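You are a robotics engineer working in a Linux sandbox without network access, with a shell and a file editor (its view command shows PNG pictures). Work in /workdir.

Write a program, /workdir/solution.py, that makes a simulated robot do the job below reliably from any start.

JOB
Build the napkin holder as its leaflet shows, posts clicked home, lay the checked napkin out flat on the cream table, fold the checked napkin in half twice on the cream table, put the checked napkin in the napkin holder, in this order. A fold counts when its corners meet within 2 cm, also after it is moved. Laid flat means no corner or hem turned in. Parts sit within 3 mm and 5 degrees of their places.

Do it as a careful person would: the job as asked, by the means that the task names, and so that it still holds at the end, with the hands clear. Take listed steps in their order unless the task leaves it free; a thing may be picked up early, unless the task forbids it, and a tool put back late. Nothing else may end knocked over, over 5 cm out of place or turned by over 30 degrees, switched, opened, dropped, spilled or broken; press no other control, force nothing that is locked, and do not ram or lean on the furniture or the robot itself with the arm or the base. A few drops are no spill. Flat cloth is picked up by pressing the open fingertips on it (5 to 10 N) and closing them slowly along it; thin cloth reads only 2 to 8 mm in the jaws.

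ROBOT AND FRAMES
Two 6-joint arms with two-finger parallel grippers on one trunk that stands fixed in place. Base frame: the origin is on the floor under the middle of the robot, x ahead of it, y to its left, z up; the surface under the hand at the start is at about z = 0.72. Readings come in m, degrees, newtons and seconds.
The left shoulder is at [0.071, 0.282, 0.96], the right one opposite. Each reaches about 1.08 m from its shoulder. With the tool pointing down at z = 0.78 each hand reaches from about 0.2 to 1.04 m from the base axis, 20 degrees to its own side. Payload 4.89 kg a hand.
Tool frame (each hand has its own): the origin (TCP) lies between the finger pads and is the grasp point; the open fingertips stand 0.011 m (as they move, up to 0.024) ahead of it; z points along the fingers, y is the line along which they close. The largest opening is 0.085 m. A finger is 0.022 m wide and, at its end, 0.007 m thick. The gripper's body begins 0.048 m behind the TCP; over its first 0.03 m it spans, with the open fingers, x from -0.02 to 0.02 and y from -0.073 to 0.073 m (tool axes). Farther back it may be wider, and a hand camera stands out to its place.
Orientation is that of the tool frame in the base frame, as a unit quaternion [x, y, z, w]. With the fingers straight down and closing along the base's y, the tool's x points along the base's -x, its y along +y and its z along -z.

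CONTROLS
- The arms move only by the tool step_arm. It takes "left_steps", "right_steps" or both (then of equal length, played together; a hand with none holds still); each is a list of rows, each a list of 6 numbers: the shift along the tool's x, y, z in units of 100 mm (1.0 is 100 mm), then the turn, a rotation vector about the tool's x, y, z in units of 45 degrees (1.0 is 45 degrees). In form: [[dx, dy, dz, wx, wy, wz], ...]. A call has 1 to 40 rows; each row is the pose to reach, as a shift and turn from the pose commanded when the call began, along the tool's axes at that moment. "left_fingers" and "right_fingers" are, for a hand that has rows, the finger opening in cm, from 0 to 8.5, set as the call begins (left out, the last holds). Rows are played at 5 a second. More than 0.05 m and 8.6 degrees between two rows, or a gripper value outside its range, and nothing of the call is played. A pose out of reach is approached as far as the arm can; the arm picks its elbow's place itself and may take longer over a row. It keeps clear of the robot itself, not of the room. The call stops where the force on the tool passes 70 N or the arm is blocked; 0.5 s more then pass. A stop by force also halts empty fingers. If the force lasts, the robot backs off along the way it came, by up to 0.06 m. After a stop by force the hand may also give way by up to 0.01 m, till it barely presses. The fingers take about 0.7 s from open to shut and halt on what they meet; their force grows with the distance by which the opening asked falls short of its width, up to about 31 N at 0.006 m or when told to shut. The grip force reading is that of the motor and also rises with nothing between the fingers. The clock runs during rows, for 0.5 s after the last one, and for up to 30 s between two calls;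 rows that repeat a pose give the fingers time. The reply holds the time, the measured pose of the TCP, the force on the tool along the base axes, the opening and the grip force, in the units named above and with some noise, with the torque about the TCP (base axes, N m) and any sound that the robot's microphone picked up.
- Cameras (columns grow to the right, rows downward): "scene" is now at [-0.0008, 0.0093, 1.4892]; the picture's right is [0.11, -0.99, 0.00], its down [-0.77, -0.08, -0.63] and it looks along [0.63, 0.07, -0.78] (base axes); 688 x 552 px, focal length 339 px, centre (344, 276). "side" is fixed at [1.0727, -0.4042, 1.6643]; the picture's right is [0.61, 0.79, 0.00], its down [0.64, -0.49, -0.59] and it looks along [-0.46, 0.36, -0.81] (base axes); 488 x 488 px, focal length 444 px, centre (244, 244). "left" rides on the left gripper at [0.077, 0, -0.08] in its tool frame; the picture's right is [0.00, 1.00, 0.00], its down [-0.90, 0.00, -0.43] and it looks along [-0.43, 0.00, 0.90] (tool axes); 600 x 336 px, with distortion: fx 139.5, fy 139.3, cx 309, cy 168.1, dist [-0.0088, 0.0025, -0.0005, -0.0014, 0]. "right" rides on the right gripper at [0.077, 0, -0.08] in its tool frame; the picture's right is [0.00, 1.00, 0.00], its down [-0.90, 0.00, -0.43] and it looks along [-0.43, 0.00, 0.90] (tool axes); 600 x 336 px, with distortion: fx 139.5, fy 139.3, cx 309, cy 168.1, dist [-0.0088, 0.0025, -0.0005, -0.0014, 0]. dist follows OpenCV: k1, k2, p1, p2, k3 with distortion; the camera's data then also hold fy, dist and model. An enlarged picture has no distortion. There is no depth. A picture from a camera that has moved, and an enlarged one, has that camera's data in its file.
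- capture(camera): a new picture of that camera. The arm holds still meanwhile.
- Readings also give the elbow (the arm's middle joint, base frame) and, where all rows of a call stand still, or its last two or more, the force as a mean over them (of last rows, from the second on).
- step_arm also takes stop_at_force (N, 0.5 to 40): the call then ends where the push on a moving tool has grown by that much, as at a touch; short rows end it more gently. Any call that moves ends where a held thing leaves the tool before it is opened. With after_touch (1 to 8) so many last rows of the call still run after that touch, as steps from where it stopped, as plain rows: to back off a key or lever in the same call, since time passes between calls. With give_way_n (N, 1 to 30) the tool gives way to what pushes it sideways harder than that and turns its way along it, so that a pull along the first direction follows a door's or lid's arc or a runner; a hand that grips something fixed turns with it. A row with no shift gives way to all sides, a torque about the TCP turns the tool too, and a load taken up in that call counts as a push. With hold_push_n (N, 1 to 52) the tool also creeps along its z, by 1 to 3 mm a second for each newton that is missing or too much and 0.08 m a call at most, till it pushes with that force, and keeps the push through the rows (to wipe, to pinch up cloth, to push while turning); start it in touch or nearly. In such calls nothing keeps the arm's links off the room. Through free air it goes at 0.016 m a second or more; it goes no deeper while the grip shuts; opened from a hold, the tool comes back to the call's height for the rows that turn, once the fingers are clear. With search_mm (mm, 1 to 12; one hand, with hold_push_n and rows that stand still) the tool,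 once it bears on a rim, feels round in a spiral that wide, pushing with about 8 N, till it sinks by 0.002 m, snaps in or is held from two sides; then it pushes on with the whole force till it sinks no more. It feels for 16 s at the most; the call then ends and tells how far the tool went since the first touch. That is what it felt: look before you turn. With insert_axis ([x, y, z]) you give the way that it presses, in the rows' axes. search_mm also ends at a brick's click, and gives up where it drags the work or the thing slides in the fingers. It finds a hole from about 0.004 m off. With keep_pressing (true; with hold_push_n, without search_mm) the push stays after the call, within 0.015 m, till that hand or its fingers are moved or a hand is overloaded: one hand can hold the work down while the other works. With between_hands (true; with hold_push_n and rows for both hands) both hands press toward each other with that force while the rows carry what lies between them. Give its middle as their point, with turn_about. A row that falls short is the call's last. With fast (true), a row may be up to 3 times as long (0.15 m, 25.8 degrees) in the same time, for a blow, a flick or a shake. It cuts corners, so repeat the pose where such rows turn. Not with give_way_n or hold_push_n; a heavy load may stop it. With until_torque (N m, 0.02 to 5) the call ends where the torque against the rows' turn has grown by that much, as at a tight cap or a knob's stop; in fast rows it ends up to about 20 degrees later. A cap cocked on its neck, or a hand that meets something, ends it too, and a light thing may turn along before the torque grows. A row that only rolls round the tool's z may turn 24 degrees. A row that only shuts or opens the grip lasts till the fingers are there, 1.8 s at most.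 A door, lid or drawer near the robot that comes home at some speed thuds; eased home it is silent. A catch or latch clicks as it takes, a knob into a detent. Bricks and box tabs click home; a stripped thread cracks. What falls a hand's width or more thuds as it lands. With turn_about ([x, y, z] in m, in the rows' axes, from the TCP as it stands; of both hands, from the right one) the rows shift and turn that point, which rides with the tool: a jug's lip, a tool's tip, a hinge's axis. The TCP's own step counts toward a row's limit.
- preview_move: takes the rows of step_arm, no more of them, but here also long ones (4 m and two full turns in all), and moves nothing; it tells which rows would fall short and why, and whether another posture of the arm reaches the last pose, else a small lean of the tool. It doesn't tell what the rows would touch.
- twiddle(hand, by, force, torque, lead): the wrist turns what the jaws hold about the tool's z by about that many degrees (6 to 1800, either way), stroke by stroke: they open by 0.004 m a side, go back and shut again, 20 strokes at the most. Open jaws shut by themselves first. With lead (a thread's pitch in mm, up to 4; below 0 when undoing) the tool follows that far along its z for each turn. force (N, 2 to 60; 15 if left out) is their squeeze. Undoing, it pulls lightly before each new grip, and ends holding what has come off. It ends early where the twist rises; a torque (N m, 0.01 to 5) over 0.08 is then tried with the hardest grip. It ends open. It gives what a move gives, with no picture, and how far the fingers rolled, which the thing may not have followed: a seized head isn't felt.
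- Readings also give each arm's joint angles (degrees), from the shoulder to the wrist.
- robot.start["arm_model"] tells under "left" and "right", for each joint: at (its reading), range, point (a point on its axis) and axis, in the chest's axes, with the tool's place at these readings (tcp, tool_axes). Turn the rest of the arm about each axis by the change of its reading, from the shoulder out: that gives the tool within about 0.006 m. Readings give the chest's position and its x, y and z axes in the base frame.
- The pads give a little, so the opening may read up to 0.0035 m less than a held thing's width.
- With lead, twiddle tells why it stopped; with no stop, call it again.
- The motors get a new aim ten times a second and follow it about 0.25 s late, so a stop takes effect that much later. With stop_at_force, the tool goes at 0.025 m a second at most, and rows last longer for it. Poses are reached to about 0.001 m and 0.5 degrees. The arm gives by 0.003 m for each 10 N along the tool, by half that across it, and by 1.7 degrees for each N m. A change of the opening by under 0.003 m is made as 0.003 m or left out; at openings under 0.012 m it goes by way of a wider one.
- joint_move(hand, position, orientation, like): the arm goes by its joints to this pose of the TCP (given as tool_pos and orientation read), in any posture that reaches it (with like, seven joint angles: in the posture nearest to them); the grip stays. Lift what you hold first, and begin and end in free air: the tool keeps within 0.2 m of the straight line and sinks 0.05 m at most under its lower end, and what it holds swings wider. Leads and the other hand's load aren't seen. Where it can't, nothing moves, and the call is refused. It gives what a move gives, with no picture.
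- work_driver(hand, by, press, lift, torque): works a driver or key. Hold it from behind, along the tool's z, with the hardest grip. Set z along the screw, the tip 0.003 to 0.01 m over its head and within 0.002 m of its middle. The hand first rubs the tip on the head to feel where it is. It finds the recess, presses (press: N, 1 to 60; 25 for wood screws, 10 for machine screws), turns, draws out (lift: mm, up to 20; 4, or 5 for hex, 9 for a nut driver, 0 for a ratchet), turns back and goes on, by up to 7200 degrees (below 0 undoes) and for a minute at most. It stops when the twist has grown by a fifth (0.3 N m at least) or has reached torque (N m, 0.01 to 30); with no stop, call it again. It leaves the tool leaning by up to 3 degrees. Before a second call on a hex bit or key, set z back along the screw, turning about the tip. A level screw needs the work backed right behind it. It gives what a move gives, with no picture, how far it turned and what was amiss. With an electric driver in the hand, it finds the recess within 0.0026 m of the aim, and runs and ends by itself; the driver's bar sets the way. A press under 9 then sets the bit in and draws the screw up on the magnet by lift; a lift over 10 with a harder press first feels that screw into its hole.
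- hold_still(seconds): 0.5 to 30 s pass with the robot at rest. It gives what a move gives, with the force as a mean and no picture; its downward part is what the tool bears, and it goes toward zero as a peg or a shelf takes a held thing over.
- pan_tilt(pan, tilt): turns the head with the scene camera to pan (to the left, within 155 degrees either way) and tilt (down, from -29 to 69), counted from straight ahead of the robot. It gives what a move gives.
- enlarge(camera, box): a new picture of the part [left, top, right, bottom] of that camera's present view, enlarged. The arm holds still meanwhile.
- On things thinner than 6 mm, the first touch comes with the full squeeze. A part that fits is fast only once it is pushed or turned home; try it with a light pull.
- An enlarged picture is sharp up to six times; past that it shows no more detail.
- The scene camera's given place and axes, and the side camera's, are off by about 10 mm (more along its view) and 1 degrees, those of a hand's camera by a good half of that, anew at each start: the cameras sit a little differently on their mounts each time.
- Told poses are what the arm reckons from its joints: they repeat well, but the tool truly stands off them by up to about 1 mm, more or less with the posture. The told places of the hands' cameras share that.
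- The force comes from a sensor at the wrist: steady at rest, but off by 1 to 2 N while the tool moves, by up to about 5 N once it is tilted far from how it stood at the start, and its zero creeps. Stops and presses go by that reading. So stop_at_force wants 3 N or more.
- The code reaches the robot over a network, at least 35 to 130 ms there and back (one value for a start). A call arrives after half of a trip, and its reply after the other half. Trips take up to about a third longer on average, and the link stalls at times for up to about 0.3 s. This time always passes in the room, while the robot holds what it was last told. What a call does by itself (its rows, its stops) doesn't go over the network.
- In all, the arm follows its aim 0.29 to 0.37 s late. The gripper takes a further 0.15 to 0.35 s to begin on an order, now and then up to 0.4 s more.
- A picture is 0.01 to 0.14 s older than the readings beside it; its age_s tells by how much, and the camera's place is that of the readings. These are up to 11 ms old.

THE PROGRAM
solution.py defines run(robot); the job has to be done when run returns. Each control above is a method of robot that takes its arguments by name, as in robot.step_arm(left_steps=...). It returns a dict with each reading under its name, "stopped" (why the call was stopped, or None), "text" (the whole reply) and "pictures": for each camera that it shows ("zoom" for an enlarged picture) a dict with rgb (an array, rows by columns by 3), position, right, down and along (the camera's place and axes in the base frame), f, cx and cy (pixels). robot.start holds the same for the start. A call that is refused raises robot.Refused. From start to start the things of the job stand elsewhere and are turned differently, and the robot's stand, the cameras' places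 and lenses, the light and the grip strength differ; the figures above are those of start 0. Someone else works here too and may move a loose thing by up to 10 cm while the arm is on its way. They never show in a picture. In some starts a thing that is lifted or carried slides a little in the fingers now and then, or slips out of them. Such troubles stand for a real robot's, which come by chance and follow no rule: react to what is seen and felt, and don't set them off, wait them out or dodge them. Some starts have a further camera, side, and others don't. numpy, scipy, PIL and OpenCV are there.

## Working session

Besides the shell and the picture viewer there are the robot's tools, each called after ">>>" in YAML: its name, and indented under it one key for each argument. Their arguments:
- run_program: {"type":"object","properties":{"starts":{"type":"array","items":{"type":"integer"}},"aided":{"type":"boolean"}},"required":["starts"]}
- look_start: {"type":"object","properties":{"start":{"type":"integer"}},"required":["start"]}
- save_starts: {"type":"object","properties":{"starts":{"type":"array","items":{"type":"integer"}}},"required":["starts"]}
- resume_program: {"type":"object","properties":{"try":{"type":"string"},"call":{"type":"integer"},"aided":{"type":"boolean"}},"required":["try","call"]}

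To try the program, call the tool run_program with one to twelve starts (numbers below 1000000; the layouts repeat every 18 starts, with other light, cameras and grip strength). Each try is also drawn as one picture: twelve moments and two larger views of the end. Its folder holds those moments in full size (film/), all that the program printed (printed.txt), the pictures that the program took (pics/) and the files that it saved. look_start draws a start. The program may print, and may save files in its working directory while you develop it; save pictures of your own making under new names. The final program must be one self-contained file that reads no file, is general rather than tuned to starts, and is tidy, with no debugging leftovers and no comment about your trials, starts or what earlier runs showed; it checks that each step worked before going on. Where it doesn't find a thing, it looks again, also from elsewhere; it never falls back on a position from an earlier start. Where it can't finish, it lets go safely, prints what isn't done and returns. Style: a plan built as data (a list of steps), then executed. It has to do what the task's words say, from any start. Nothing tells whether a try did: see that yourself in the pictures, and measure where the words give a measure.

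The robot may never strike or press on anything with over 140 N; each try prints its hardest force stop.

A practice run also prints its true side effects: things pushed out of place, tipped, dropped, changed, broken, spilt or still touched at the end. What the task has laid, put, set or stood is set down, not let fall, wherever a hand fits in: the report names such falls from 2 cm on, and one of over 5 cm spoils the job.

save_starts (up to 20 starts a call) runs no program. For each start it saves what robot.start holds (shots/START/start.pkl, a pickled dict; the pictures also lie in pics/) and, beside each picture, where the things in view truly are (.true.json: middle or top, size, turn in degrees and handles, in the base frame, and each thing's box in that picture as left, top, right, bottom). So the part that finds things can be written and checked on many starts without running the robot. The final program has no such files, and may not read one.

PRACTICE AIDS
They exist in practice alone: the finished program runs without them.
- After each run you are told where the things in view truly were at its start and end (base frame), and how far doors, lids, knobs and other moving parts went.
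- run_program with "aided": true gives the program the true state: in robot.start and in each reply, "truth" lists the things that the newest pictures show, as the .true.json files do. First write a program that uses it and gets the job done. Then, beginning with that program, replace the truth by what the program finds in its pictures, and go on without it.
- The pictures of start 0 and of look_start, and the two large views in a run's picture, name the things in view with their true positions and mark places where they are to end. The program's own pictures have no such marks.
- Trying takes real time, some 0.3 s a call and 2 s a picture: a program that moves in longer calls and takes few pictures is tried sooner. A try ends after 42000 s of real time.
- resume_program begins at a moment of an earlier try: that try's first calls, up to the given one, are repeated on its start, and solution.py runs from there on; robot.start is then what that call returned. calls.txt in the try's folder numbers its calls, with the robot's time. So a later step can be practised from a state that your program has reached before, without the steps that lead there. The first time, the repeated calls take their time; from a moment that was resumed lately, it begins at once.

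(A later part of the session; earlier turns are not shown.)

```bash
cd /workdir; sed -n 286,362p src/fold.py; cat src/hands.py
```

```text
def put_away(bench):
    """Shut the fingers on the last fold again and lay the napkin in the holder."""
    rising, hems, bench.onward = bench.onward, bench.hems, None
    plan = rising and next(stowings(bench, [(0, None, rising[-1], -hems[-1])]), None)
    note('plan', plan and (round(plan.cost, 2), round(plan.spin), round(heading(plan.way))))
    if not plan or not shut(bench, HANDS):
        raise Spoilt("the fingers have lost the fold")
    dbg_hands(bench, 'shut', HANDS)
    lifting, crossing, landing, leaving = map(list, stow_course(bench, plan))
    bench.hems = []
    carry(bench, rising + lifting, 0.1)
    dbg_hands(bench, 'hang', HANDS[:1])
    if not any(track_holder(copy.copy(bench), [bench.eyes[hand].look(holder_box(bench))]) for hand in HANDS[::-1]):
        raise Spoilt("the holder is no longer where it was")
    carry(bench, crossing, 0.1)
    bench.napkin = at_height(bench.holder[:3, 3], TABLE)
    carry(bench, landing, 0.025, stop_at_force=15)
    dbg_hands(bench, 'in', HANDS)
    release(bench, 0.022)
    move_hands(bench, leaving, 0.1)
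    bench.hems = [turn(UP, plan.spin) @ hem for hem in hems]
    lift_off(bench, HANDS)


# ---------------------------------------------------------------- checking the corners

def corner_cloth(view, tip):
    """The napkin's points about that tip, as the view shows them against the holder's plate."""
    plan = Plan(tip, 0.06, 0.0005, PLATE_TOP + 0.002)
    red, _, blue = (np.nan_to_num(plan.draw(view, colour)) for colour in untinted(view))
    dyed = ndimage.binary_opening(blue - red > 0.42, iterations=2)
    if not dyed.any():
        raise Trouble("the napkin's corner does not show")
    hems = (blue - red > 0.05) & (blue > np.median(blue[dyed]) - 0.36)
    labels, _ = ndimage.label(ndimage.binary_opening(dyed | hems, iterations=2))
    return plan.places(np.argwhere(labels == np.bincount(labels[dyed]).argmax()))


def stagger(cloth, out):
    """How far apart the layers' corners lie at the tip that points that way."""
    first, second = (cloth[np.argmax(cloth @ direction(heading(out) + angle))] for angle in (30, -30))
    return norm(first - second)


def go_to_first(bench, options, opening, spare):
    """Take a hand to the first of the poses, each (hand, tool), that leaves that much room."""
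    blocks = bench.blocks()
    for hand, tool in options:
        if bench.room(hand, tool, opening, blocks) > spare and bench.rig.arms[hand].margin(tool) > 8:
            return hand, tool
    raise Trouble("no hand gets to the napkin's corner")


def rise(bench, cloth, tip, out):
    """How far a corner stands up at the tip: seen from low over the napkin, it seems to reach out farther than from above."""
    def poses():
        for lean, angle, hand, side in itertools.product((0, 15, 30), (0, 25, -25, 45, -45), HANDS[::-1], (90, -90)):
            axes = leaning(bench.rig.arms[hand].root - tip, lean) @ facing(heading(out) + angle + side)
            yield hand, pose(tip - direction(heading(out) + angle) * 0.21 + UP * 0.17 - axes @ bench.eyes[hand].mount[:3, 3], axes)

    hand, tool = go_to_first(bench, poses(), WIDE, 0.012)
    bench.take_over(hand)
    bench.travel(hand, tool, fingers=WIDE)
    view = bench.eyes[hand].look(area(tip, 0.05))
    dbg_corner(view)
    return ((corner_cloth(view, tip) @ out).max() - (cloth @ out).max()) * (view.place - tip)[2] / ((tip - view.place) @ out)


def press_corner(bench, tip, out):
    """Lay a corner that stands up over outward and press it down."""
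    point = at_height(tip - out * 0.014, PLATE_TOP + 0.005)
    hand, tool = go_to_first(bench, ((hand, touching(point, leaning(-out, lean) @ facing(heading(out) + side)))
                                     for lean, side, hand in itertools.product((0, 15, -15), (0, 180, 90, -90), HANDS[::-1])), 0.004, 0.003)
    bench.take_over(hand)
    bench.travel(hand, shifted(tool, UP * 0.1 - out * 0.03), fingers=0.004)
    press_on(bench, raised({hand: tool}, -0.003), PUSH, out * 0.03)


# ---------------------------------------------------------------- hands on cloth

LIGHT, PUSH, FIRM, STILL = 1.7, 6, 14, np.zeros(3)
NARROW, IRON, WIDE, TWO_LAYERS = 0.014, 0.07, 0.084, 0.00225
# Two fingertips, `bite` apart along `across`, press on the cloth about `point` and go to the opening `end` while the hand
# moves by `drag`. A `single` hold is to take only the uppermost of several layers.
Hold = collections.namedtuple("Hold", "point across drag bite end single", defaults=(0.008, False))


def look_down(bench, middle, distance, half=None):
    """A picture from as straight above the place as either hand's camera can get."""
    options, blocks = [], bench.blocks()
    for hand, yaw, lean in itertools.product(HANDS, (0, 90, -90, 170, -170), range(0, 60, 10)):
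        root = bench.rig.arms[hand].root
        axes = turn(direction(heading(middle - root) - 90), lean) @ facing(yaw)
        tool = bench.eyes[hand].aim(middle, distance, axes, 0.07)
        if bench.room(hand, tool, 0.085, blocks) > 0.02:
            options.append((lean + abs(yaw) / 40 + 3 * norm(middle - root), hand, tool))
    if not options:
        raise Trouble("no camera gets over that place")
    _, hand, tool = min(options, key=lambda option: option[0])
    bench.take_over(hand)
    bench.travel(hand, tool, fingers=0.085)
    return bench.eyes[hand].look(None if half is None else area(middle, half, 0))


def on_holder(bench, points, margin=0.0):
    return np.abs(apply(np.linalg.inv(bench.holder), points)[..., :2]).max(-1) < SLAB.half[0] + margin


def ground(bench, point):
    """The point on what bears the cloth there: the holder's plate or the table."""
    return at_height(point, PLATE_TOP if on_holder(bench, point) else TABLE)


def see_napkin(bench):
    """The napkin's outline; where it is not all in view, the camera follows it or searches."""
    places = [bench.spot + LEFT * y for y in (0, 0.3, -0.3, -0.6)]
    middle = places[1] if bench.napkin is None else bench.napkin
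    distance, half = (0.42, 0.15) if len(bench.hems) == 2 else (0.46, 0.255)

    def allowed(points):
        hidden = (points[..., 0] > bench.back + 0.01) & (points[..., 1] < bench.back_end - 0.03)
        return (inside(bench.table, points) > -0.02) & ~hidden

    for _ in range(7):
        view = look_down(bench, middle, distance, half)
        napkin, whole = trace(view, ground(bench, middle), allowed)
        dbg_cloth(bench, view, napkin, whole)
        if whole and norm(napkin.middle - middle) < 0.12:
            bench.napkin = at_height(napkin.middle, TABLE)
            return napkin
        if napkin is None and not places:
            break
        middle = places.pop(0) if napkin is None else at_height(napkin.middle, TABLE)
        distance = min(distance + 0.04, 0.56)
        half = 0.55 * distance
    raise Trouble("the napkin does not show")


def last_seen(bench):
    napkin, bench.seen = bench.seen or see_napkin(bench), None
    return napkin


def leaning(way, degrees):
    """The turn that swings the fingertips back against that way."""
    return turn(direction(heading(way) + 90), degrees)


def fingertips(bench, hand):
    return apply(bench.rig.tool(hand), UP * tip_reach(bench.rig.opening(hand)))


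def present(bench, hands):
    return {hand: bench.rig.tool(hand) for hand in hands}


def raised(tools, height, aside=STILL):
    return {hand: shifted(tool, UP * height + aside) for hand, tool in tools.items()}


def dragged(tools, holds):
    return {hand: shifted(tool, holds[hand].drag) for hand, tool in tools.items()}


def reaching(bench, hand, point, axes, most=60):
    """Like touching, with the tool swung out of these axes as little as the arm needs, by `most` degrees at most."""
    arm, tools = bench.rig.arms[hand], []
    pivot = direction(heading(point - arm.root) - 90)
    for swing in (swing for swing in (0, 10, -10, 20, -20, 30, 40, 50, 60) if swing <= most):
        tools.append(touching(point, turn(pivot, swing) @ axes))
        if arm.margin(tools[-1]) > 10:
            return tools[-1]
    return max(tools, key=arm.margin)


def contacts(bench, hand, hold):
    """The poses, cheapest first with their cost, that put both fingertips down for that hold."""
    found, arm, blocks = [], bench.rig.arms[hand], bench.blocks()[1:]
    for side, tilt in itertools.product((90, -90), (0, 8, -8, 15, -15, 28, -28, 40, -40)):
        axes = facing(heading(hold.across) + side, tilt)
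        tool = touching(ground(bench, hold.point - axes[:, 0] * 0.011 * np.sign(tilt)), axes, hold.bite)
        room = min(bench.room(hand, shifted(tool, shift + UP * 0.005), max(hold.bite, 0.06), blocks)
                   for shift in (STILL, UP * 0.1, hold.drag * 1.3, hold.drag + UP * 0.1)[:4 if hold.drag.any() else 2])
        if room > 0.002:
            found.append((abs(tilt) / 20 + (arm.yaw(tool) / 250) ** 2 + max(0, 12 - arm.margin(tool)) / 8 + 20 * max(0, 0.02 - room), tool))
    return sorted(found, key=lambda contact: contact[0])


def takes(bench, holds, gap=0.012):
    """The cheapest ways, as (cost, tools), in which one hand or both can take their holds and stay that far apart."""
    found = {}
    choices = itertools.product(*(contacts(bench, hand, hold)[:14] for hand, hold in holds.items()))
    for cost, choice in sorted(((sum(cost for cost, _ in choice), choice) for choice in choices), key=lambda item: item[0]):
        tools = {hand: tool for hand, (_, tool) in zip(holds, choice)}
        sides = tuple(tool[:3, 1] @ holds[hand].across > 0 for hand, tool in tools.items())
        if sides not in found and (len(tools) == 1 or min(apart(bench, tools), apart(bench, dragged(tools, holds))) > gap):
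            found[sides] = cost, tools
    return list(found.values())


def either_hand(first, second):
    """The ways to share two holds between the hands without crossing the arms much."""
    return [dict(zip(HANDS, pair)) for pair in ((first, second), (second, first)) if unit(pair[0].point - pair[1].point)[1] > -0.28]


def two_handed(bench, holds, gaps=(0.012,)):
    """The ways for both hands to take the two holds with those gaps between them, as (cost, holds, tools)."""
    return list({cost: (cost, pair, tools) for pair in either_hand(*holds) for gap in gaps
                 for cost, tools in takes(bench, pair, gap)}.values())


def shared_out(bench, holds):
    """Deals the holds out in turns, as (holds, tools): to both hands at once where they stay well apart and do not pull
    against each other."""
    while holds:
        first, holds = holds[0], holds[1:]
        shares = [{hand: first} for hand in HANDS] + [pair for hold in holds if unit(first.drag) @ unit(hold.drag) > -0.5
                                                      for pair in either_hand(first, hold)]
        turns = [(cost + (len(share) == 1) * (0.8 + 0.5 * all(tool[2, 3] > TABLE + 0.2 for tool in present(bench, share).values())),
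                  share, tools) for share in shares for cost, tools in takes(bench, share, 0.05)[:1]]
        if turns:
            _, share, tools = min(turns, key=lambda option: option[0])
            holds = [hold for hold in holds if not any(hold is taken for taken in share.values())]
            yield share, tools


def passes(bench, start, stops, blocks):
    """Can the hands go on from the start through the stops, each a pose by hand, without winding a wrist round?"""
    arms, legs = bench.rig.arms, []
    for stop in stops:
        for hand, tool in stop.items():
            if arms[hand].margin(tool) < 6 or abs(arms[hand].yaw(tool) - arms[hand].yaw(start[hand])) > 100 \
                    or norm((tool[:3, 3] - arms[hand].root)[:2]) < 0.235:
                return False
            if bench.room(hand, tool, 0.02, blocks[1:] if apply(tool, UP * TIP)[2] < TABLE + 0.02 else blocks) < 0.001:
                return False
            legs.append((hand, start[hand], tool))
        if len(stop) == 2 and apart(bench, stop) < 0.004:
            return False
        start = stop
    return all(bench.room(hand, arms[hand].line(begin, end)[0](0.5), 0.02, blocks[1:]) > 0 for hand, begin, end in legs)


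def held_line(tools):
    """The middle, on the table, between the shut fingertips, and the way from there to those of the first hand."""
    tips = [at_height(apply(tool, UP * TIP), TABLE) for tool in tools.values()]
    return (tips[0] + tips[-1]) / 2, (tips[0] - tips[-1]) / 2


def swung(bench, tools, place, spin, way=AHEAD, lean=0.0, spread=0.0, slack=20):
    """The hands moved as one to that place: turned about the vertical by `spin`, leaned, and each by `spread` farther
    from the other. Where an arm needs it, its hand swings out of that lean by up to `slack`."""
    half = held_line(tools)[1]
    half = turn(UP, spin) @ (half + unit(half) * spread)
    return {hand: reaching(bench, hand, place + half * SIDES[hand], leaning(way, lean) @ turn(UP, spin) @ tool[:3, :3], slack)
            for hand, tool in tools.items()}


def move_hands(bench, stops, speed, **options):
    """Move through the stops, each a tool pose by hand."""
    return bench.rig.follow({hand: [stop[hand] for stop in stops] for hand in stops[0]}, speed=speed, **options)


def glide(bench, stops, speed, **options):
    """Move through the stops and make sure that the hands arrive."""
    reply = move_hands(bench, stops, speed, **options)
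    if reply["stopped"] or any(norm(bench.rig.place(hand) - tool[:3, 3]) > 0.01 for hand, tool in stops[-1].items()):
        raise Trouble(f"the hands did not get there: {reply['stopped']}")


def hover(bench, tools, holds):
    """Bring one hand or both to 0.1 m over these poses; two hands come in together, each from its own side."""
    rig, blocks, above = bench.rig, bench.blocks(), raised(tools, 0.1)
    if len(tools) == 1:
        hand, = tools
        bench.take_over(hand)
        return bench.travel(hand, above[hand], fingers=holds[hand].bite)
    for hand in sorted(HANDS, key=lambda hand: SIDES[hand] * rig.place(hand)[1]):
        aside = (shifted(above[hand], (LEFT * SIDES[hand] + UP / 3) * y) for y in (0.12, 0.08, 0.04))
        bench.travel(hand, next((tool for tool in aside if bench.room(hand, tool, 0.06, blocks) > 0.005), above[hand]),
                     fingers=holds[hand].bite)
    glide(bench, [above], 0.15)


def check_unmoved(bench, hand, napkin):
    """Make sure, from close by, that the napkin still lies as it was seen."""
    view, rim = bench.eyes[hand].look(napkin.rim), napkin.rim[::5]
    rim = rim[np.linalg.norm(rim - fingertips(bench, hand), axis=1) < 0.22]
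    inward = np.array([unit(napkin.middle - point) for point in rim])
    within, beyond = blueness(view, rim + inward * 0.018), blueness(view, rim - inward * 0.022)
    wrong = np.sum(within < 0.1) + np.sum(beyond > 0.35)
    note('unmoved', wrong, np.isfinite(within).sum())
    if wrong > 0.25 * np.isfinite(within).sum() + 2:
        raise Trouble("the napkin is no longer where it was")


def press_on(bench, tools, push, slant=STILL):
    """Lower the fingertips to these poses, moving by `slant` as they come down, till they press on the cloth."""
    glide(bench, [raised(tools, 0.025, -slant)], 0.12)
    move_hands(bench, [raised(tools, 0.002)], 0.025, stop_at_force=6)
    bench.rig.stay(list(tools), 4, hold_push_n=push)


def holding(bench, hand):
    return 0.0002 < bench.rig.opening(hand) < 0.018


def shut(bench, hands):
    """Shut the fingers, anew if they stay slack; tells whether all hold cloth."""
    rig, weak, bench.pinches = bench.rig, list(hands), sorted({*bench.pinches, *hands})
    for openings in ((0,), (0,), (0.006, 0)):
        for opening in openings if weak else ():
            rig.stay(weak, 4, fingers=opening)
        weak = [hand for hand in hands if rig.state[hand + "_gripper_force"] < 14]
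        note('weak', [(rig.opening(hand), rig.state[hand + '_gripper_force']) for hand in weak]) if weak else 0
    note('pinch', [(rig.opening(hand), rig.state[hand + '_gripper_force']) for hand in hands])
    return all(holding(bench, hand) for hand in hands)


def pinch(bench, holds, push):
    """Gather the cloth under the pressing fingertips into a pleat, take the weight off them and shut them; tells whether all
    have caught it. The lowest layer is held only if they shut before they rise."""
    rig = bench.rig
    longest, bench.pinches = max(norm(hold.drag) for hold in holds.values()), sorted({*bench.pinches, *holds})
    if move_hands(bench, [dragged(present(bench, holds), holds)], max(longest / 4, 0.001),
                  rest=1 if longest else 4, fingers=min(hold.end for hold in holds.values()), hold_push_n=push)["stopped"]:
        raise Trouble("the fingers met something hard while they shut")
    if push == FIRM:
        rig.stay(list(holds), 3, fingers=0)
    rig.follow({hand: [shifted(rig.tool(hand), UP * (0.00065 * max(rig.force(hand)[2] - 1.5, push - 2)
                                                     + (hold.single and variant('lift', (0.003, 0.007)))))] for hand, hold in holds.items()})
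    return shut(bench, holds)


def ironing(tool, middle):
    """How a hand moves while it opens, so that the finger nearer to the napkin's middle stays where it is."""
    across = unit(at_height(tool[:3, 1], 0))
    return across * np.clip(2 * across @ unit(apply(tool, UP * TIP) - middle), -1, 1) * (IRON / 2 + 0.002)


def withdrawn(tools):
    return {hand: shifted(tool, UP * 0.05 - tool[:3, 2] * 0.03) for hand, tool in tools.items()}


def iron_out(bench, hands, middle):
    """Open these pinches on the table, so that the fingers smooth the gathered cloth away from its middle where there is room."""
    blocks, ends = bench.blocks()[1:], {}
    bench.rig.stay(hands, 5, hold_push_n=PUSH)
    for hand, tool in present(bench, hands).items():
        end = shifted(tool, ironing(tool, middle))
        ends[hand] = end if bench.room(hand, end, IRON, blocks) > 0 else tool
    longest = max(norm(end[:3, 3] - bench.rig.place(hand)) for hand, end in ends.items())
    move_hands(bench, [ends], max(0.005, longest / 2), rest=2, fingers=IRON, hold_push_n=PUSH)
    bench.pinches = [hand for hand in bench.pinches if hand not in hands]
    move_hands(bench, [raised(present(bench, hands), 0.015), withdrawn(present(bench, hands))], 0.12)


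def release(bench, opening):
    bench.rig.stay(bench.pinches, 4, fingers=opening)
    bench.pinches = []


def carry(bench, stops, speed, **options):
    """Move the cloth through the stops."""
    glide(bench, stops, speed, **options)
    if not all(holding(bench, hand) for hand in stops[0]):
        raise Trouble("the cloth has slipped from the fingers")


def draw_taut(bench, most):
    """Move the hands apart, each by `most` at most, till the cloth pulls; tells how far each is to stay out."""
    before = held_line(present(bench, HANDS))[1]
    bench.rig.follow({hand: [shifted(bench.rig.tool(hand), unit(before) * side * most)] for hand, side in SIDES.items()},
                     speed=0.025, stop_at_force=3)
    after = held_line(present(bench, HANDS))[1]
    note('span', round(2 * norm(before), 3), round(2 * norm(after), 3))
    return max(0.0, norm(after) - norm(before) - 0.003)


def lift_off(bench, hands):
    """Raise the hands well clear, so that no cloth stays caught on a finger; arms that lie close together draw apart."""
    rig, blocks, ends = bench.rig, bench.blocks(), {}
    close = apart(bench, present(bench, HANDS)) < 0.08
    for hand in HANDS if close else hands:
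        home, rise = unit(at_height(rig.arms[hand].root - rig.place(hand), 0)), max(0, TABLE + 0.24 - rig.place(hand)[2])
        options = [shifted(rig.tool(hand), UP * rise + home * back + LEFT * SIDES[hand] * 0.08 * close)
                   for back in (0.06 * close, 0.1, 0.18, 0, -0.05)]
        ends[hand] = max(options, key=lambda tool: min(bench.room(hand, tool, WIDE, blocks), 0.01))
    move_hands(bench, [ends], 0.15)


def draw_back(bench, hands):
    for hand in hands:
        if bench.rig.place(hand)[2] < TABLE + 0.1:
            move_hands(bench, [withdrawn(present(bench, [hand]))], 0.1)
    if hands:
        lift_off(bench, hands)
    for hand in hands:
        bench.park(hand)


def lay_down(bench, hands):
    """Let the cloth that hangs from these hands sink onto the free spot."""
    tools = present(bench, hands)
    middle, half = held_line(tools)
    height = max(0.25, max(fingertips(bench, hand)[2] for hand in hands) - TABLE)
    bench.napkin, bench.trail = bench.spot, None
    for place in (middle + UP * height, bench.spot + UP * height, bench.spot + UP * 0.03):
        move_hands(bench, [{hand: reaching(bench, hand, place + half * SIDES[hand], facing(bench.rig.arms[hand].yaw(tool)))
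                            for hand, tool in tools.items()}], 0.15)


def free_hands(bench):
    """Lay down whatever cloth the hands still hold, let go and draw the hands back."""
    laden = [hand for hand in bench.pinches if holding(bench, hand)]
    if any(fingertips(bench, hand)[2] > TABLE + 0.06 for hand in laden):
        draw_back(bench, [hand for hand in HANDS if hand not in laden])
        lay_down(bench, laden)
    if bench.pinches:
        release(bench, 0.035)
    draw_back(bench, HANDS)
```

```bash
cd /workdir; cat src/flat.py; cat src/room.py
```

```text
# ---------------------------------------------------------------- turning the napkin on the table

def pivot(bench):
    """The place near the free spot where the napkin has most room to turn."""
    blocks = bench.blocks()[1:]
    return max((bench.spot + vec(-x, y, 0) for x, y in itertools.product((0, 0.02, 0.04), (0, 0.04, 0.08))),
               key=lambda place: min(leeway(place[None], blocks), 0.24) - 0.3 * norm(place - bench.spot))


def stroke_course(bench, tools, place, spin):
    return (swung(bench, tools, place, spin * share) for share in np.linspace(0, 1, 2 + int(abs(spin) / 15)))


def best_stroke(bench, depth, middle, place, angle):
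    """The holds and tools with which both hands can turn the napkin by the largest share of the angle, and that share.
    `depth` tells how far points, counted from the napkin's middle, lie inside it."""
    blocks = bench.blocks()
    for strokes, radius, skew in itertools.product((1, 2, 3, 4), (0.11, 0.08), (0, 20, -20, 40, -40, 60, -60)):
        spin = angle / strokes
        line = 90 - spin / 2 + skew
        offsets = np.outer((radius, -radius), direction(line))
        if abs(spin) / 2 + abs(skew) < 85 and depth(offsets).min() > 0.022 and inside(bench.table, middle + offsets).min() > 0.03:
            pairs = [{hand: Hold(middle + offset, direction(line + closing), STILL, NARROW) for hand, offset in zip(HANDS, offsets)}
                     for closing in (0, 90)]
            options = [(cost, holds, tools) for holds in pairs for cost, tools in takes(bench, holds)]
            for _, holds, tools in sorted(options, key=lambda option: option[0]):
                if passes(bench, tools, stroke_course(bench, tools, place, spin), blocks):
                    return holds, tools, spin
    raise Trouble("the hands cannot turn the napkin")


def turn_napkin(bench, napkin, place, angle):
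    """Press both hands on the napkin, slide it to that place and turn it there, stroke by stroke."""
    middle, done = at_height(napkin.middle, TABLE), 0.0
    bench.turns += 1
    while middle is not place or abs(angle - done) > 1:
        holds, tools, spin = best_stroke(
            bench, lambda offsets: napkin.depth(napkin.middle + offsets @ turn(UP, done)), middle, place, angle - done)
        dbg_plan('turn', tools)
        note('plan turn', round(angle), round(spin), place[:2])
        hover(bench, tools, holds)
        press_on(bench, tools, PUSH)
        level = at_height(place, np.mean([fingertips(bench, hand)[2] for hand in HANDS]))
        if move_hands(bench, list(stroke_course(bench, present(bench, HANDS), level, spin)), 0.07, hold_push_n=PUSH)["stopped"]:
            raise Trouble("the hands met something while they turned the napkin")
        move_hands(bench, [raised(present(bench, HANDS), 0.06)], 0.12)
        lift_off(bench, HANDS)
        middle, done, bench.napkin = place, done + spin, place
        bench.hems = [turn(UP, spin) @ hem for hem in bench.hems]
        bench.trail = None if bench.trail is None else turn(UP, spin) @ bench.trail


# ---------------------------------------------------------------- laying the napkin out flat

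NEARLY = 0.87
Drape = collections.namedtuple("Drape", "drop span length width")
CONE, TRIANGLE, SQUARE = Drape(0.42, 0, 0.45, 0.18), Drape(0.235, 0.42, 0.25, 0.46), Drape(0.3, 0.29, SIDE, SIDE)
# The stops that draw the napkin onto the table, as (share of the way, share of the drop).
DRAWING = ((0.24, 0.93), (0.52, 0.62), (0.76, 0.35), (1, 0.11), (0.99, 0.02))
# A grasp with a `twist` can be had only once the napkin is turned by that angle.
Grasp = collections.namedtuple("Grasp", "cost shape holds front twist", defaults=(None,))
Landing = collections.namedtuple("Landing", "cost way centre run scraped")
Round = collections.namedtuple("Round", "cost grasp tools spin landing")


def beak_hold(tip, inset=0.028):
    """A pinch that folds the tip along its middle."""
    return Hold(tip.place - tip.out * inset, np.cross(UP, tip.out), STILL, 0.05)


def corner_hold(tip, inset=0.035):
    """A pinch in which the outer finger draws a corner inward."""
    return Hold(tip.place - tip.out * inset, -tip.out, -tip.out * 0.023, 0.046)


def hem_grasps(bench, napkin, cost, holds, front):
    """The napkin hangs open from the two ends of a hem. They are taken as they lie or after the napkin is turned."""
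    for pair in either_hand(*holds):
        yield Grasp(cost, SQUARE, pair, front)
    for way in (0, -90):
        twist, place = wrap(way - heading(front)), pivot(bench)
        spin = turn(UP, twist)
        moved = (hold._replace(point=place + spin @ (hold.point - napkin.middle), across=spin @ hold.across, drag=spin @ hold.drag)
                 for hold in holds)
        for pair in either_hand(*moved):
            yield Grasp(cost + 0.15 + abs(twist) / 1500 + 0.4 * bench.turns, SQUARE, pair, direction(way), twist)


def square_grasps(bench, napkin, stubborn):
    """What is turned in falls open if it hangs at the bottom, so the hem with the truest corners is taken. A corner that
    stays tucked under can be swept out once the napkin is laid on its other face."""
    corners, tips = napkin.corners, napkin.tips()
    inset = variant('inset', (0.035, 0.03))
    gaps = [norm(tip.place - corner) + max(0, abs(tip.angle - 100) - 12) / 1200 for tip, corner in zip(tips, corners)]
    for k in range(4):
        if max(gaps[k], gaps[k - 1]) < 0.085:
            holds = [corner_hold(tip, inset) if tip.angle > 70 else beak_hold(tip) for tip in (tips[k], tips[k - 1])]
            cost, front = 16 * (gaps[k] + gaps[k - 1]), unit(corners[k] - corners[k - 3])
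            yield from hem_grasps(bench, napkin, cost, holds, front)
            if stubborn and napkin.share > NEARLY:
                yield from hem_grasps(bench, napkin, cost - 1.5, holds, -front)


def triangle_grasps(bench, napkin, ends, lenience):
    """Where the napkin lies folded from corner to corner, its short sides are hems, and the upper of its two apexes is wanted.
    Which kind of pinch leaves the lower one behind depends on the weave, so they are tried in turn."""
    up = unit(np.cross(UP, ends[0].place - ends[1].place))
    up *= np.sign(up @ (napkin.middle - ends[0].place))
    apex = napkin.tip(up)
    hold = (corner_hold, beak_hold)[len(bench.missed) % 2](napkin.top_corner(apex))._replace(single=True)
    for end, far_end in (ends, ends[::-1]):
        side = apex.place - end.place
        if side @ up > 0.165 * lenience and apex.angle < 135 / lenience and 0.24 * lenience < norm(side) < 0.35:
            cost, front = 0.7 + 6 * abs(SIDE - norm(side)) + max(0, end.angle - 65) / 60, unit(np.cross(UP, side))
            yield from hem_grasps(bench, napkin, cost, (hold, beak_hold(end)), front * np.sign(front @ (end.place - far_end.place)))


def chord_grasps(bench, napkin):
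    """A cone has a corner at each end, and hung from these it becomes a triangle, if at times a crumpled one."""
    longest = max((direction(angle) for angle in range(0, 180, 10)), key=lambda way: np.ptp(napkin.rim @ way))
    ends = sorted((napkin.tip(way) for way in (longest, -longest)), key=lambda end: -end.place[1])
    chord, lenience = ends[0].place - ends[1].place, 0.84 if bench.rounds[-1:] == [TRIANGLE] else 1
    sides = list(triangle_grasps(bench, napkin, ends, lenience)) if 0.38 * lenience < napkin.share < 0.65 and norm(chord) > 0.34 else []
    cost, holds = 1.9 + 8 * max(0, 0.42 - norm(chord)) + 0.8 * bool(sides), dict(zip(HANDS, map(beak_hold, ends)))
    return sides + [Grasp(cost, TRIANGLE, holds, unit(np.cross(UP, chord)) * sense) for sense in (1, -1) if norm(chord) > 0.36]


def within_walls(bench, hold):
    """The hold, moved off the holder's sides if it lies on the plate."""
    if not on_holder(bench, hold.point):
        return hold
    return hold._replace(point=apply(bench.holder, apply(np.linalg.inv(bench.holder), hold.point).clip(-0.04, 0.04)))


def cone_grasps(bench, napkin):
    """Hung from any tip, the napkin becomes a cone; if no tip can be had, its middle has to do. Where cones do not open
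    it, its layers are parted there."""
    parting = len(list(itertools.takewhile(lambda shape: shape is CONE, bench.rounds[::-1]))) % 4 == 3 and len(bench.missed) < 3
    knot = napkin.plan.places(np.argwhere(napkin.stripes).mean(0)) if napkin.stripes.any() else napkin.middle
    tips = {tuple(tip.place.round(2)): tip for tip in (napkin.tip(direction(angle)) for angle in range(0, 360, 10))}
    deepest = napkin.plan.places(np.unravel_index(napkin.depths.argmax(), napkin.depths.shape))
    for hand, tip in itertools.product(HANDS, tips.values()):
        free = norm(tip.place - knot) if bench.trail is None else (tip.place - napkin.middle) @ bench.trail
        yield Grasp(3.9 - 4 * min(free, 0.25) + max(0, tip.angle - 85) / 60, CONE, {hand: beak_hold(tip)}, tip.out)
    for hand, angle in itertools.product(HANDS, (0, 90)):
        way = direction(angle + 30 * len(bench.missed))
        hold = within_walls(bench, beak_hold(Tip(deepest, way, 360), 0))._replace(single=parting)
        yield Grasp(2.4 if parting else 8, CONE, {hand: hold}, way)


def unfolding_grasps(bench, napkin):
    """A folded napkin falls open when it is lifted by its top layer, on the side where its hems lie."""
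    front = unit(sum(bench.hems))
    if len(bench.hems) == 1:
        tips = (napkin.tip(unit(front + np.cross(UP, front) * side)) for side in (1, -1))
        return hem_grasps(bench, napkin, 0, [corner_hold(tip, 0.045)._replace(single=True) for tip in tips], front)
    tip, misses = napkin.tip(front), len(bench.missed)
    holds = corner_hold(tip), beak_hold(tip, 0.06), corner_hold(tip, 0.1), beak_hold(tip, 0.12)
    hold = within_walls(bench, holds[misses % 4])._replace(single=misses < 4)
    return [Grasp(0, CONE, {hand: hold}, front) for hand in HANDS]


def grasps_on(bench, napkin):
    """The ways to take the napkin, best first. What has been tried in vain since the last cone counts for less."""
    tried = list(itertools.takewhile(lambda shape: shape is not CONE, bench.rounds[::-1]))
    found = [*cone_grasps(bench, napkin), *chord_grasps(bench, napkin), *(unfolding_grasps(bench, napkin) if bench.hems else ()),
             *(square_grasps(bench, napkin, bench.nearly >= 2) if napkin.share > 0.56 else ())]

    def cost(grasp):
        missed = sum(shape is grasp.shape and (grasp.twist is not None or norm(hold.point - place) < 0.03)
                     for hold in grasp.holds.values() for shape, place in bench.missed)
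        again = grasp.shape is SQUARE and tried[:1] == [SQUARE] and bench.trail is not None \
            and turn(UP, grasp.twist or 0) @ bench.trail @ grasp.front < -0.7
        return (grasp.cost + 0.4 * missed + (1.3 * (napkin.share < 0.7) + 0.1 * again) * tried.count(grasp.shape)
                + 4 * (grasp.shape is not SQUARE and napkin.share > 0.75))

    def on_table(hold):
        return inside(bench.table, hold.point + np.outer((-0.03, 0.03), hold.across)).min() > 0.008

    return sorted((grasp._replace(cost=cost(grasp)) for grasp in found if all(map(on_table, grasp.holds.values()))),
                  key=lambda grasp: grasp.cost)


def landings(bench, shape):
    """Where and which way that shape could be drawn onto the table; over its edge is best, which scrapes the cloth smooth."""
    blocks = bench.blocks()[1:]
    for angle, x, y, drag in itertools.product(range(0, 360, 30), (0, -0.04, 0.04), (0, 0.07, 0.14), (0.17, 0.13, 0.09, 0.05, 0.01)):
        way, centre, run = direction(angle), bench.spot + vec(x, y, 0), shape.length / 2 + drag
        foot, rim = rim_of(centre - way * run, way, 0, shape.width), rim_of(centre, way, shape.length, shape.width)
        overhang = -inside(bench.table, foot)
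        scraped = bool(overhang.min() > 0.015)
        if (drag < 0.1 or scraped and shape is SQUARE) and (shape is not CONE or overhang.max() < 0) \
                and clearance(bench, rim, blocks) > 0.005 and leeway(foot, blocks) > 0.015:
            askew = abs(wrap(angle, 90)) / 300 if shape is SQUARE else abs(wrap(angle - 90 * (shape is CONE), 180)) / 100
            yield Landing(1.2 * norm(centre - bench.spot) + max(3 * (0.09 - drag), (drag - 0.09) / 2) + askew
                          + (0.35 if shape is SQUARE else 0.15) * (not scraped) + 5 * max(0, 0.07 - leeway(rim, blocks)),
                          way, centre, run, scraped)


def course(bench, plan, tools, spread=0.0):
    """The stops that hang the napkin up and those that draw it onto the table."""
    shape, (_, way, centre, run, scraped) = plan.grasp.shape, plan.landing
    start, hang = held_line(tools)[0], centre - way * run
    top, length = max(0.33, shape.drop + 0.075), run + shape.length / 2 - 0.035
    lifting = (swung(bench, tools, start + along * (hang - start) + UP * z * top, plan.spin * spun, spread=-0.006)
               for along, z, spun in ((0.02, 0.18, 0), (0.1, 0.5, 0.1), (0.35, 0.85, 0.4), (0.7, 1, 0.75), (1, 1, 1)))
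    laying = (swung(bench, tools, hang + way * along * length + UP * z * shape.drop, plan.spin, spread=spread)
              for along, z in ((0, 1.13),) + ((0, 0.88),) * scraped + DRAWING)
    return lifting, laying


def feasible(bench, plan, start, stops, blocks):
    """Can the hands pass the stops and then open on the table?"""
    stops, kept = itertools.tee(stops)
    if not passes(bench, start, stops, blocks):
        return False
    ends = {hand: shifted(tool, ironing(tool, plan.landing.centre)) for hand, tool in list(kept)[-1].items()}
    return all(bench.room(hand, tool, IRON, blocks[1:]) > 0 for tools in (ends, withdrawn(ends)) for hand, tool in tools.items())


def rounds_for(bench, grasp, places):
    """All the rounds that begin with that grasp, feasible or not."""
    for (cost, tools), landing in itertools.product(takes(bench, grasp.holds), places):
        spin = wrap(heading(landing.way) - heading(grasp.front))
        if abs(spin) < (180 if len(tools) == 1 else 115 if grasp.twist is None else 5):
            yield Round(grasp.cost + 0.1 * cost + landing.cost + abs(spin) / 700, grasp, tools, spin, landing)


def best_round(bench, napkin):
    """The cheapest round that the arms can do."""
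    blocks, best = bench.blocks(), None
    places = {shape: list(landings(bench, shape)) for shape in (CONE, TRIANGLE, SQUARE)}
    for grasp in grasps_on(bench, napkin):
        limit = np.inf if best is None else best.cost
        if grasp.cost > limit:
            break
        for plan in sorted((plan for plan in rounds_for(bench, grasp, places[grasp.shape]) if plan.cost < limit), key=lambda plan: plan.cost):
            tools = dragged(plan.tools, grasp.holds)
            if feasible(bench, plan, tools, itertools.chain(*course(bench, plan, tools, 0.01)), blocks):
                best = plan
                break
    if best is None:
        raise Trouble("no hand reaches the napkin")
    return best


def catch(bench, napkin, hand, tool, hold):
    """Pinch with one hand, with a wider bite each time that the cloth does not buckle; tells whether it has what it wants."""
    inward = unit(at_height(napkin.middle - hold.point, 0))
    for wider in (0, 0.01, 0.02):
        bite = hold.bite + wider
        start = shifted(tool, inward * wider / 2 + tool[:3, 2] * (tip_reach(hold.bite) - tip_reach(bite)))
        if wider:
            glide(bench, [raised({hand: start}, 0.07)], 0.12, fingers=bite)
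        push = LIGHT if hold.single and not wider else PUSH
        press_on(bench, {hand: start}, push)
        caught = pinch(bench, {hand: hold._replace(drag=hold.drag * bite / hold.bite)}, push)
        if caught and not (hold.single and bench.rig.opening(hand) > TWO_LAYERS):
            return True
        iron_out(bench, [hand], napkin.middle)
        if caught:
            break
    return False


def take_up(bench, napkin, plan):
    shape, holds = plan.grasp.shape, plan.grasp.holds
    hover(bench, plan.tools, holds)
    for hand in sorted(holds, key=lambda hand: not holds[hand].single):
        if not catch(bench, napkin, hand, plan.tools[hand], holds[hand]):
            bench.missed.append((shape, holds[hand].point))
            if bench.pinches:
                iron_out(bench, bench.pinches, napkin.middle)
            raise Trouble("the fingers did not catch the cloth as they should")
    bench.missed, bench.hems, bench.turns = [], [], 0
    bench.rounds.append(shape)
    bench.flipped = shape is SQUARE and (held_line(plan.tools)[0] - napkin.middle) @ plan.grasp.front < 0
    bench.nearly *= not bench.flipped
    return present(bench, plan.tools)


def spread_out(bench, napkin, plan):
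    """One round: pinch the napkin up, let it hang, taut if from two hands, and draw it onto the table."""
    shape, landing = plan.grasp.shape, plan.landing
    dbg_round(plan)
    tools, spread = take_up(bench, napkin, plan), 0.0
    carry(bench, list(course(bench, plan, tools)[0]), 0.2)
    if len(tools) == 2:
        slack = max(0.01, shape.span / 2 - norm(held_line(tools)[1]))
        most = next((most for most in (slack, slack / 2) if feasible(
            bench, plan, present(bench, tools), course(bench, plan, tools, most)[1], bench.blocks())), 0.01)
        spread = draw_taut(bench, most + 0.008) - 0.008
        dbg_hang(bench)
    bench.napkin, bench.trail = landing.centre, -landing.way
    carry(bench, list(course(bench, plan, tools, spread)[1]), 0.16)
    dbg_hands(bench, 'laid', list(tools) if shape is SQUARE else [])
    iron_out(bench, list(tools), landing.centre)
    lift_off(bench, tools)


def sweeps(bench, napkin):
    """Holds for the places where the cloth falls short of its square: one fingertip holds it down while the other strokes
    outward over what is turned in. Much that is missing lies underneath, and would only be creased, unless the napkin has
    just been turned over."""
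    gaps, points, holds = napkin.gaps(), [], []
    faults = [gap for gap, blunt in zip(gaps, napkin.bluntness()) if gap[0] > 0.007 and blunt + gap[0] / 3 > 0.006]
    for gap, point, out in sorted(faults + [gap for gap in gaps[4:] if gap[0] > 0.012], key=lambda gap: -gap[0]):
        ray = point - np.outer(np.arange(np.clip(2 * gap + 0.012, 0.068, 0.13), 0.2, 0.002) - NARROW / 2, out)
        start = ray[np.argmax(napkin.depth(ray) > 0.015)]
        worthwhile = gap < 0.036 and napkin.share > 0.9 or bench.flipped and (point - napkin.middle) @ bench.trail > 0
        if all(norm(point - taken) > 0.07 for taken in points):
            points.append(point)
            if worthwhile and inside(bench.table, point) > 0:
                holds.append(Hold(start, out, out * (WIDE - NARROW) / 2, NARROW, WIDE))
    return holds[:6]


def pulls(bench, napkin):
    """If the napkin lies askew, the turn in which both hands draw its shorter diagonal out."""
    short, long = sorted(napkin.corners[:2] - napkin.corners[2:], key=norm)
    skew, centre = norm(long) - norm(short), napkin.corners.mean(0)
    holds = [Hold(centre + out * 0.13, np.cross(UP, out), out * (skew / 4 + 0.002), NARROW, NARROW) for out in (unit(short), -unit(short))]
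    note('skew', round(skew, 3))
    return [option[1:] for option in two_handed(bench, holds)[:1]] if skew > 0.02 and napkin.share > 0.92 else []


def well_placed(bench, napkin):
    return inside(bench.table, napkin.corners).min() > 0.003 and not (napkin.flat and first_fold(bench, napkin) is None)


def smooth(bench, napkin):
    """Sweep out what is turned in and pull the napkin square, for as long as that helps."""
    before = np.inf
    while napkin.share > (0.78 if bench.flipped else 0.9):
        note('blunt', (1000 * napkin.bluntness()).round(), napkin.flat, 'flipped' * bool(bench.flipped))
        if napkin.share > 0.9 and not well_placed(bench, napkin):
            turn_napkin(bench, napkin, bench.spot + napkin.middle - napkin.corners.mean(0),
                        -wrap(heading(napkin.corners[0] - napkin.corners[1]), 90))
            napkin, bench.turns = see_napkin(bench), 0
        missing, holds, pull = sum(max(0, gap) for gap, _, _ in napkin.gaps()), sweeps(bench, napkin), pulls(bench, napkin)
        if not holds + pull or missing > 0.8 * before:
            break
        for share, tools in itertools.chain(shared_out(bench, holds), pull):
            dbg_plan('sweep', tools)
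            hover(bench, tools, share)
            press_on(bench, tools, PUSH)
            move_hands(bench, [dragged(present(bench, tools), share)], 0.015,
                       fingers=max(hold.end for hold in share.values()), hold_push_n=PUSH)
            move_hands(bench, [raised(present(bench, tools), 0.06)], 0.12)
            lift_off(bench, tools)
        napkin, before = see_napkin(bench), missing
        if napkin.flat and napkin.share > 0.975 and well_placed(bench, napkin):
            break
    bench.nearly += napkin.share > NEARLY
    return napkin


def lay_flat(bench):
    """Spread and smooth the napkin, round by round, till its whole square shows within reach."""
    bench.rounds, bench.missed, bench.turns, bench.nearly, smoothed = [], [], 0, 0, None
    for _ in range(40):
        dbg_cap()
        try:
            napkin = last_seen(bench)
            if smoothed != len(bench.rounds):
                smoothed = len(bench.rounds)
                napkin = smooth(bench, napkin)
            if napkin.flat and well_placed(bench, napkin):
                bench.seen, bench.hems, bench.missed, bench.flipped = napkin, [], [], False
                return
            plan = best_round(bench, napkin)
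            if plan.grasp.twist is None:
                spread_out(bench, napkin, plan)
            else:
                turn_napkin(bench, napkin, pivot(bench), plan.grasp.twist)
        except Trouble as trouble:
            note('TROUBLE', trouble)
            free_hands(bench)
    raise Trouble("the napkin does not come flat")


# ---------------------------------------------------------------- a place for the napkin

def bare_cells(view, plan):
    """Where the view shows smooth table or the napkin."""
    maps = colour_maps(view)
    grain = np.hypot(*np.gradient(cv2.GaussianBlur(view.logs[..., 1], (0, 0), 0.8)))
    napkin = ndimage.binary_opening(plan.draw(view, maps["napkin"]) > 0.5, iterations=2)
    glare = view.rgb.min(2) > 175
    smooth = plan.draw(view, np.maximum(maps["table"], glare) * ramp(grain, 0.05, 0.025)) > 0.5
    return ndimage.binary_opening(smooth | ndimage.binary_dilation(napkin, iterations=10), np.ones((13, 13)))


def survey(bench):
    """Find how far the things behind the holder reach; tells how far the holder can slide to the right."""
    holder = bench.holder[:3, 3]
    plan = Plan(holder, 0.9, 0.005)
    places = plan.grid()
    free = on_holder(bench, places, 0.035)
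    for y in (-0.35, 0, 0.4):
        view = look_down(bench, at_height(holder + LEFT * y, TABLE), 0.5)
        free |= bare_cells(view, plan)
        dbg(view, 'map')
    taken = ~ndimage.binary_closing(free, iterations=3) & (inside(bench.table, places) > 0.04)
    taken = places[ndimage.binary_opening(taken, np.ones((5, 5)))] - holder
    behind = taken[(taken[:, 0] > 0.12) & (taken[:, 0] < 0.26) & (np.abs(taken[:, 1]) < 0.45)] + holder
    if len(behind):
        bench.back, bench.back_end = max(bench.back, behind[:, 0].min()), behind[:, 1].max() + 0.02
    beside = taken[(np.abs(taken[:, 0]) < 0.1) & (taken[:, 1] < 0)]
    return min(0.45, -beside[:, 1].max(initial=-1) - SLAB.half[0] - 0.02)


def leeway(points, blocks):
    """How far the points on the table stay from the blocks."""
    return room_around(np.c_[points[:, :2], np.full(len(points), TABLE + 0.01), np.zeros(len(points))], blocks)


def clearance(bench, points, blocks):
    """How far the points on the table stay from its edge and from the blocks."""
    return min(inside(bench.table, points).min(), leeway(points, blocks))


def rim_of(middle, along, length, width):
    """Points round a rectangle whose length lies along that way."""
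    spots = np.array([(a, b) for a in (-0.5, 0, 0.5) for b in (-0.5, 0, 0.5)])
    return middle + spots @ (along * length, np.cross(UP, along) * width)


def strain(bench, spot):
    """How awkward it is for the arms to work on a napkin that is spread out about the spot."""
    total = (max(0, spot[0] + 0.24 - bench.table[:, 0].max()) / 0.03) ** 2
    for hand, side in SIDES.items():
        near, far = (norm(at_height(spot + vec(x, side * SIDE / 2, 0) - bench.rig.arms[hand].root, 0))
                     for x in (-SIDE / 2, SIDE / 2))
        total += (max(0, far - 0.8) / 0.1) ** 2 + (max(0, 0.45 - near) / 0.07) ** 2
    return total + (max(0, 0.57 - spot[0]) / 0.06) ** 2 + (max(0, abs(spot[1]) - 0.05) / 0.12) ** 2


def choose_spot(bench):
    """Choose a free spot for the napkin that both hands reach, and a berth for the holder to the right of it."""
    bench.heap = None
    check_holder(bench)
    run, holder, blocks = survey(bench), bench.holder[:3, 3], bench.fixtures()[1:]

    def cost(spot):
        shift = max(0, holder[1] - spot[1] + 0.43)
        spare = clearance(bench, rim_of(spot, AHEAD, SIDE, SIDE + 0.08), blocks)
        if spare < 0.01 or shift > run + 0.07:
            return np.inf
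        return strain(bench, spot) + shift + 20 * max(0, shift - run) + 40 * max(0, 0.035 - spare)

    bench.spot = min(Plan(holder, 0.6, 0.015).grid().reshape(-1, 3), key=cost)
    if cost(bench.spot) == np.inf:
        raise Trouble("there is no room on the table for the napkin")
    shift = np.clip(holder[1] - bench.spot[1] + 0.43, 0, run)
    bench.berth = holder - LEFT * shift - AHEAD * min(0.03, shift / 4)
    note('room', bench.spot, 'run', run, 'shift', shift, 'back', bench.back, bench.back_end, 'holder', holder)


def clear_spot(bench):
    check_holder(bench)
    shift = at_height(np.minimum(bench.berth - bench.holder[:3, 3], 0), 0)
    if shift[1] < -0.025:
        bench.seen = None
        pull_holder(bench, RIGHT_SLAT, shift)
```

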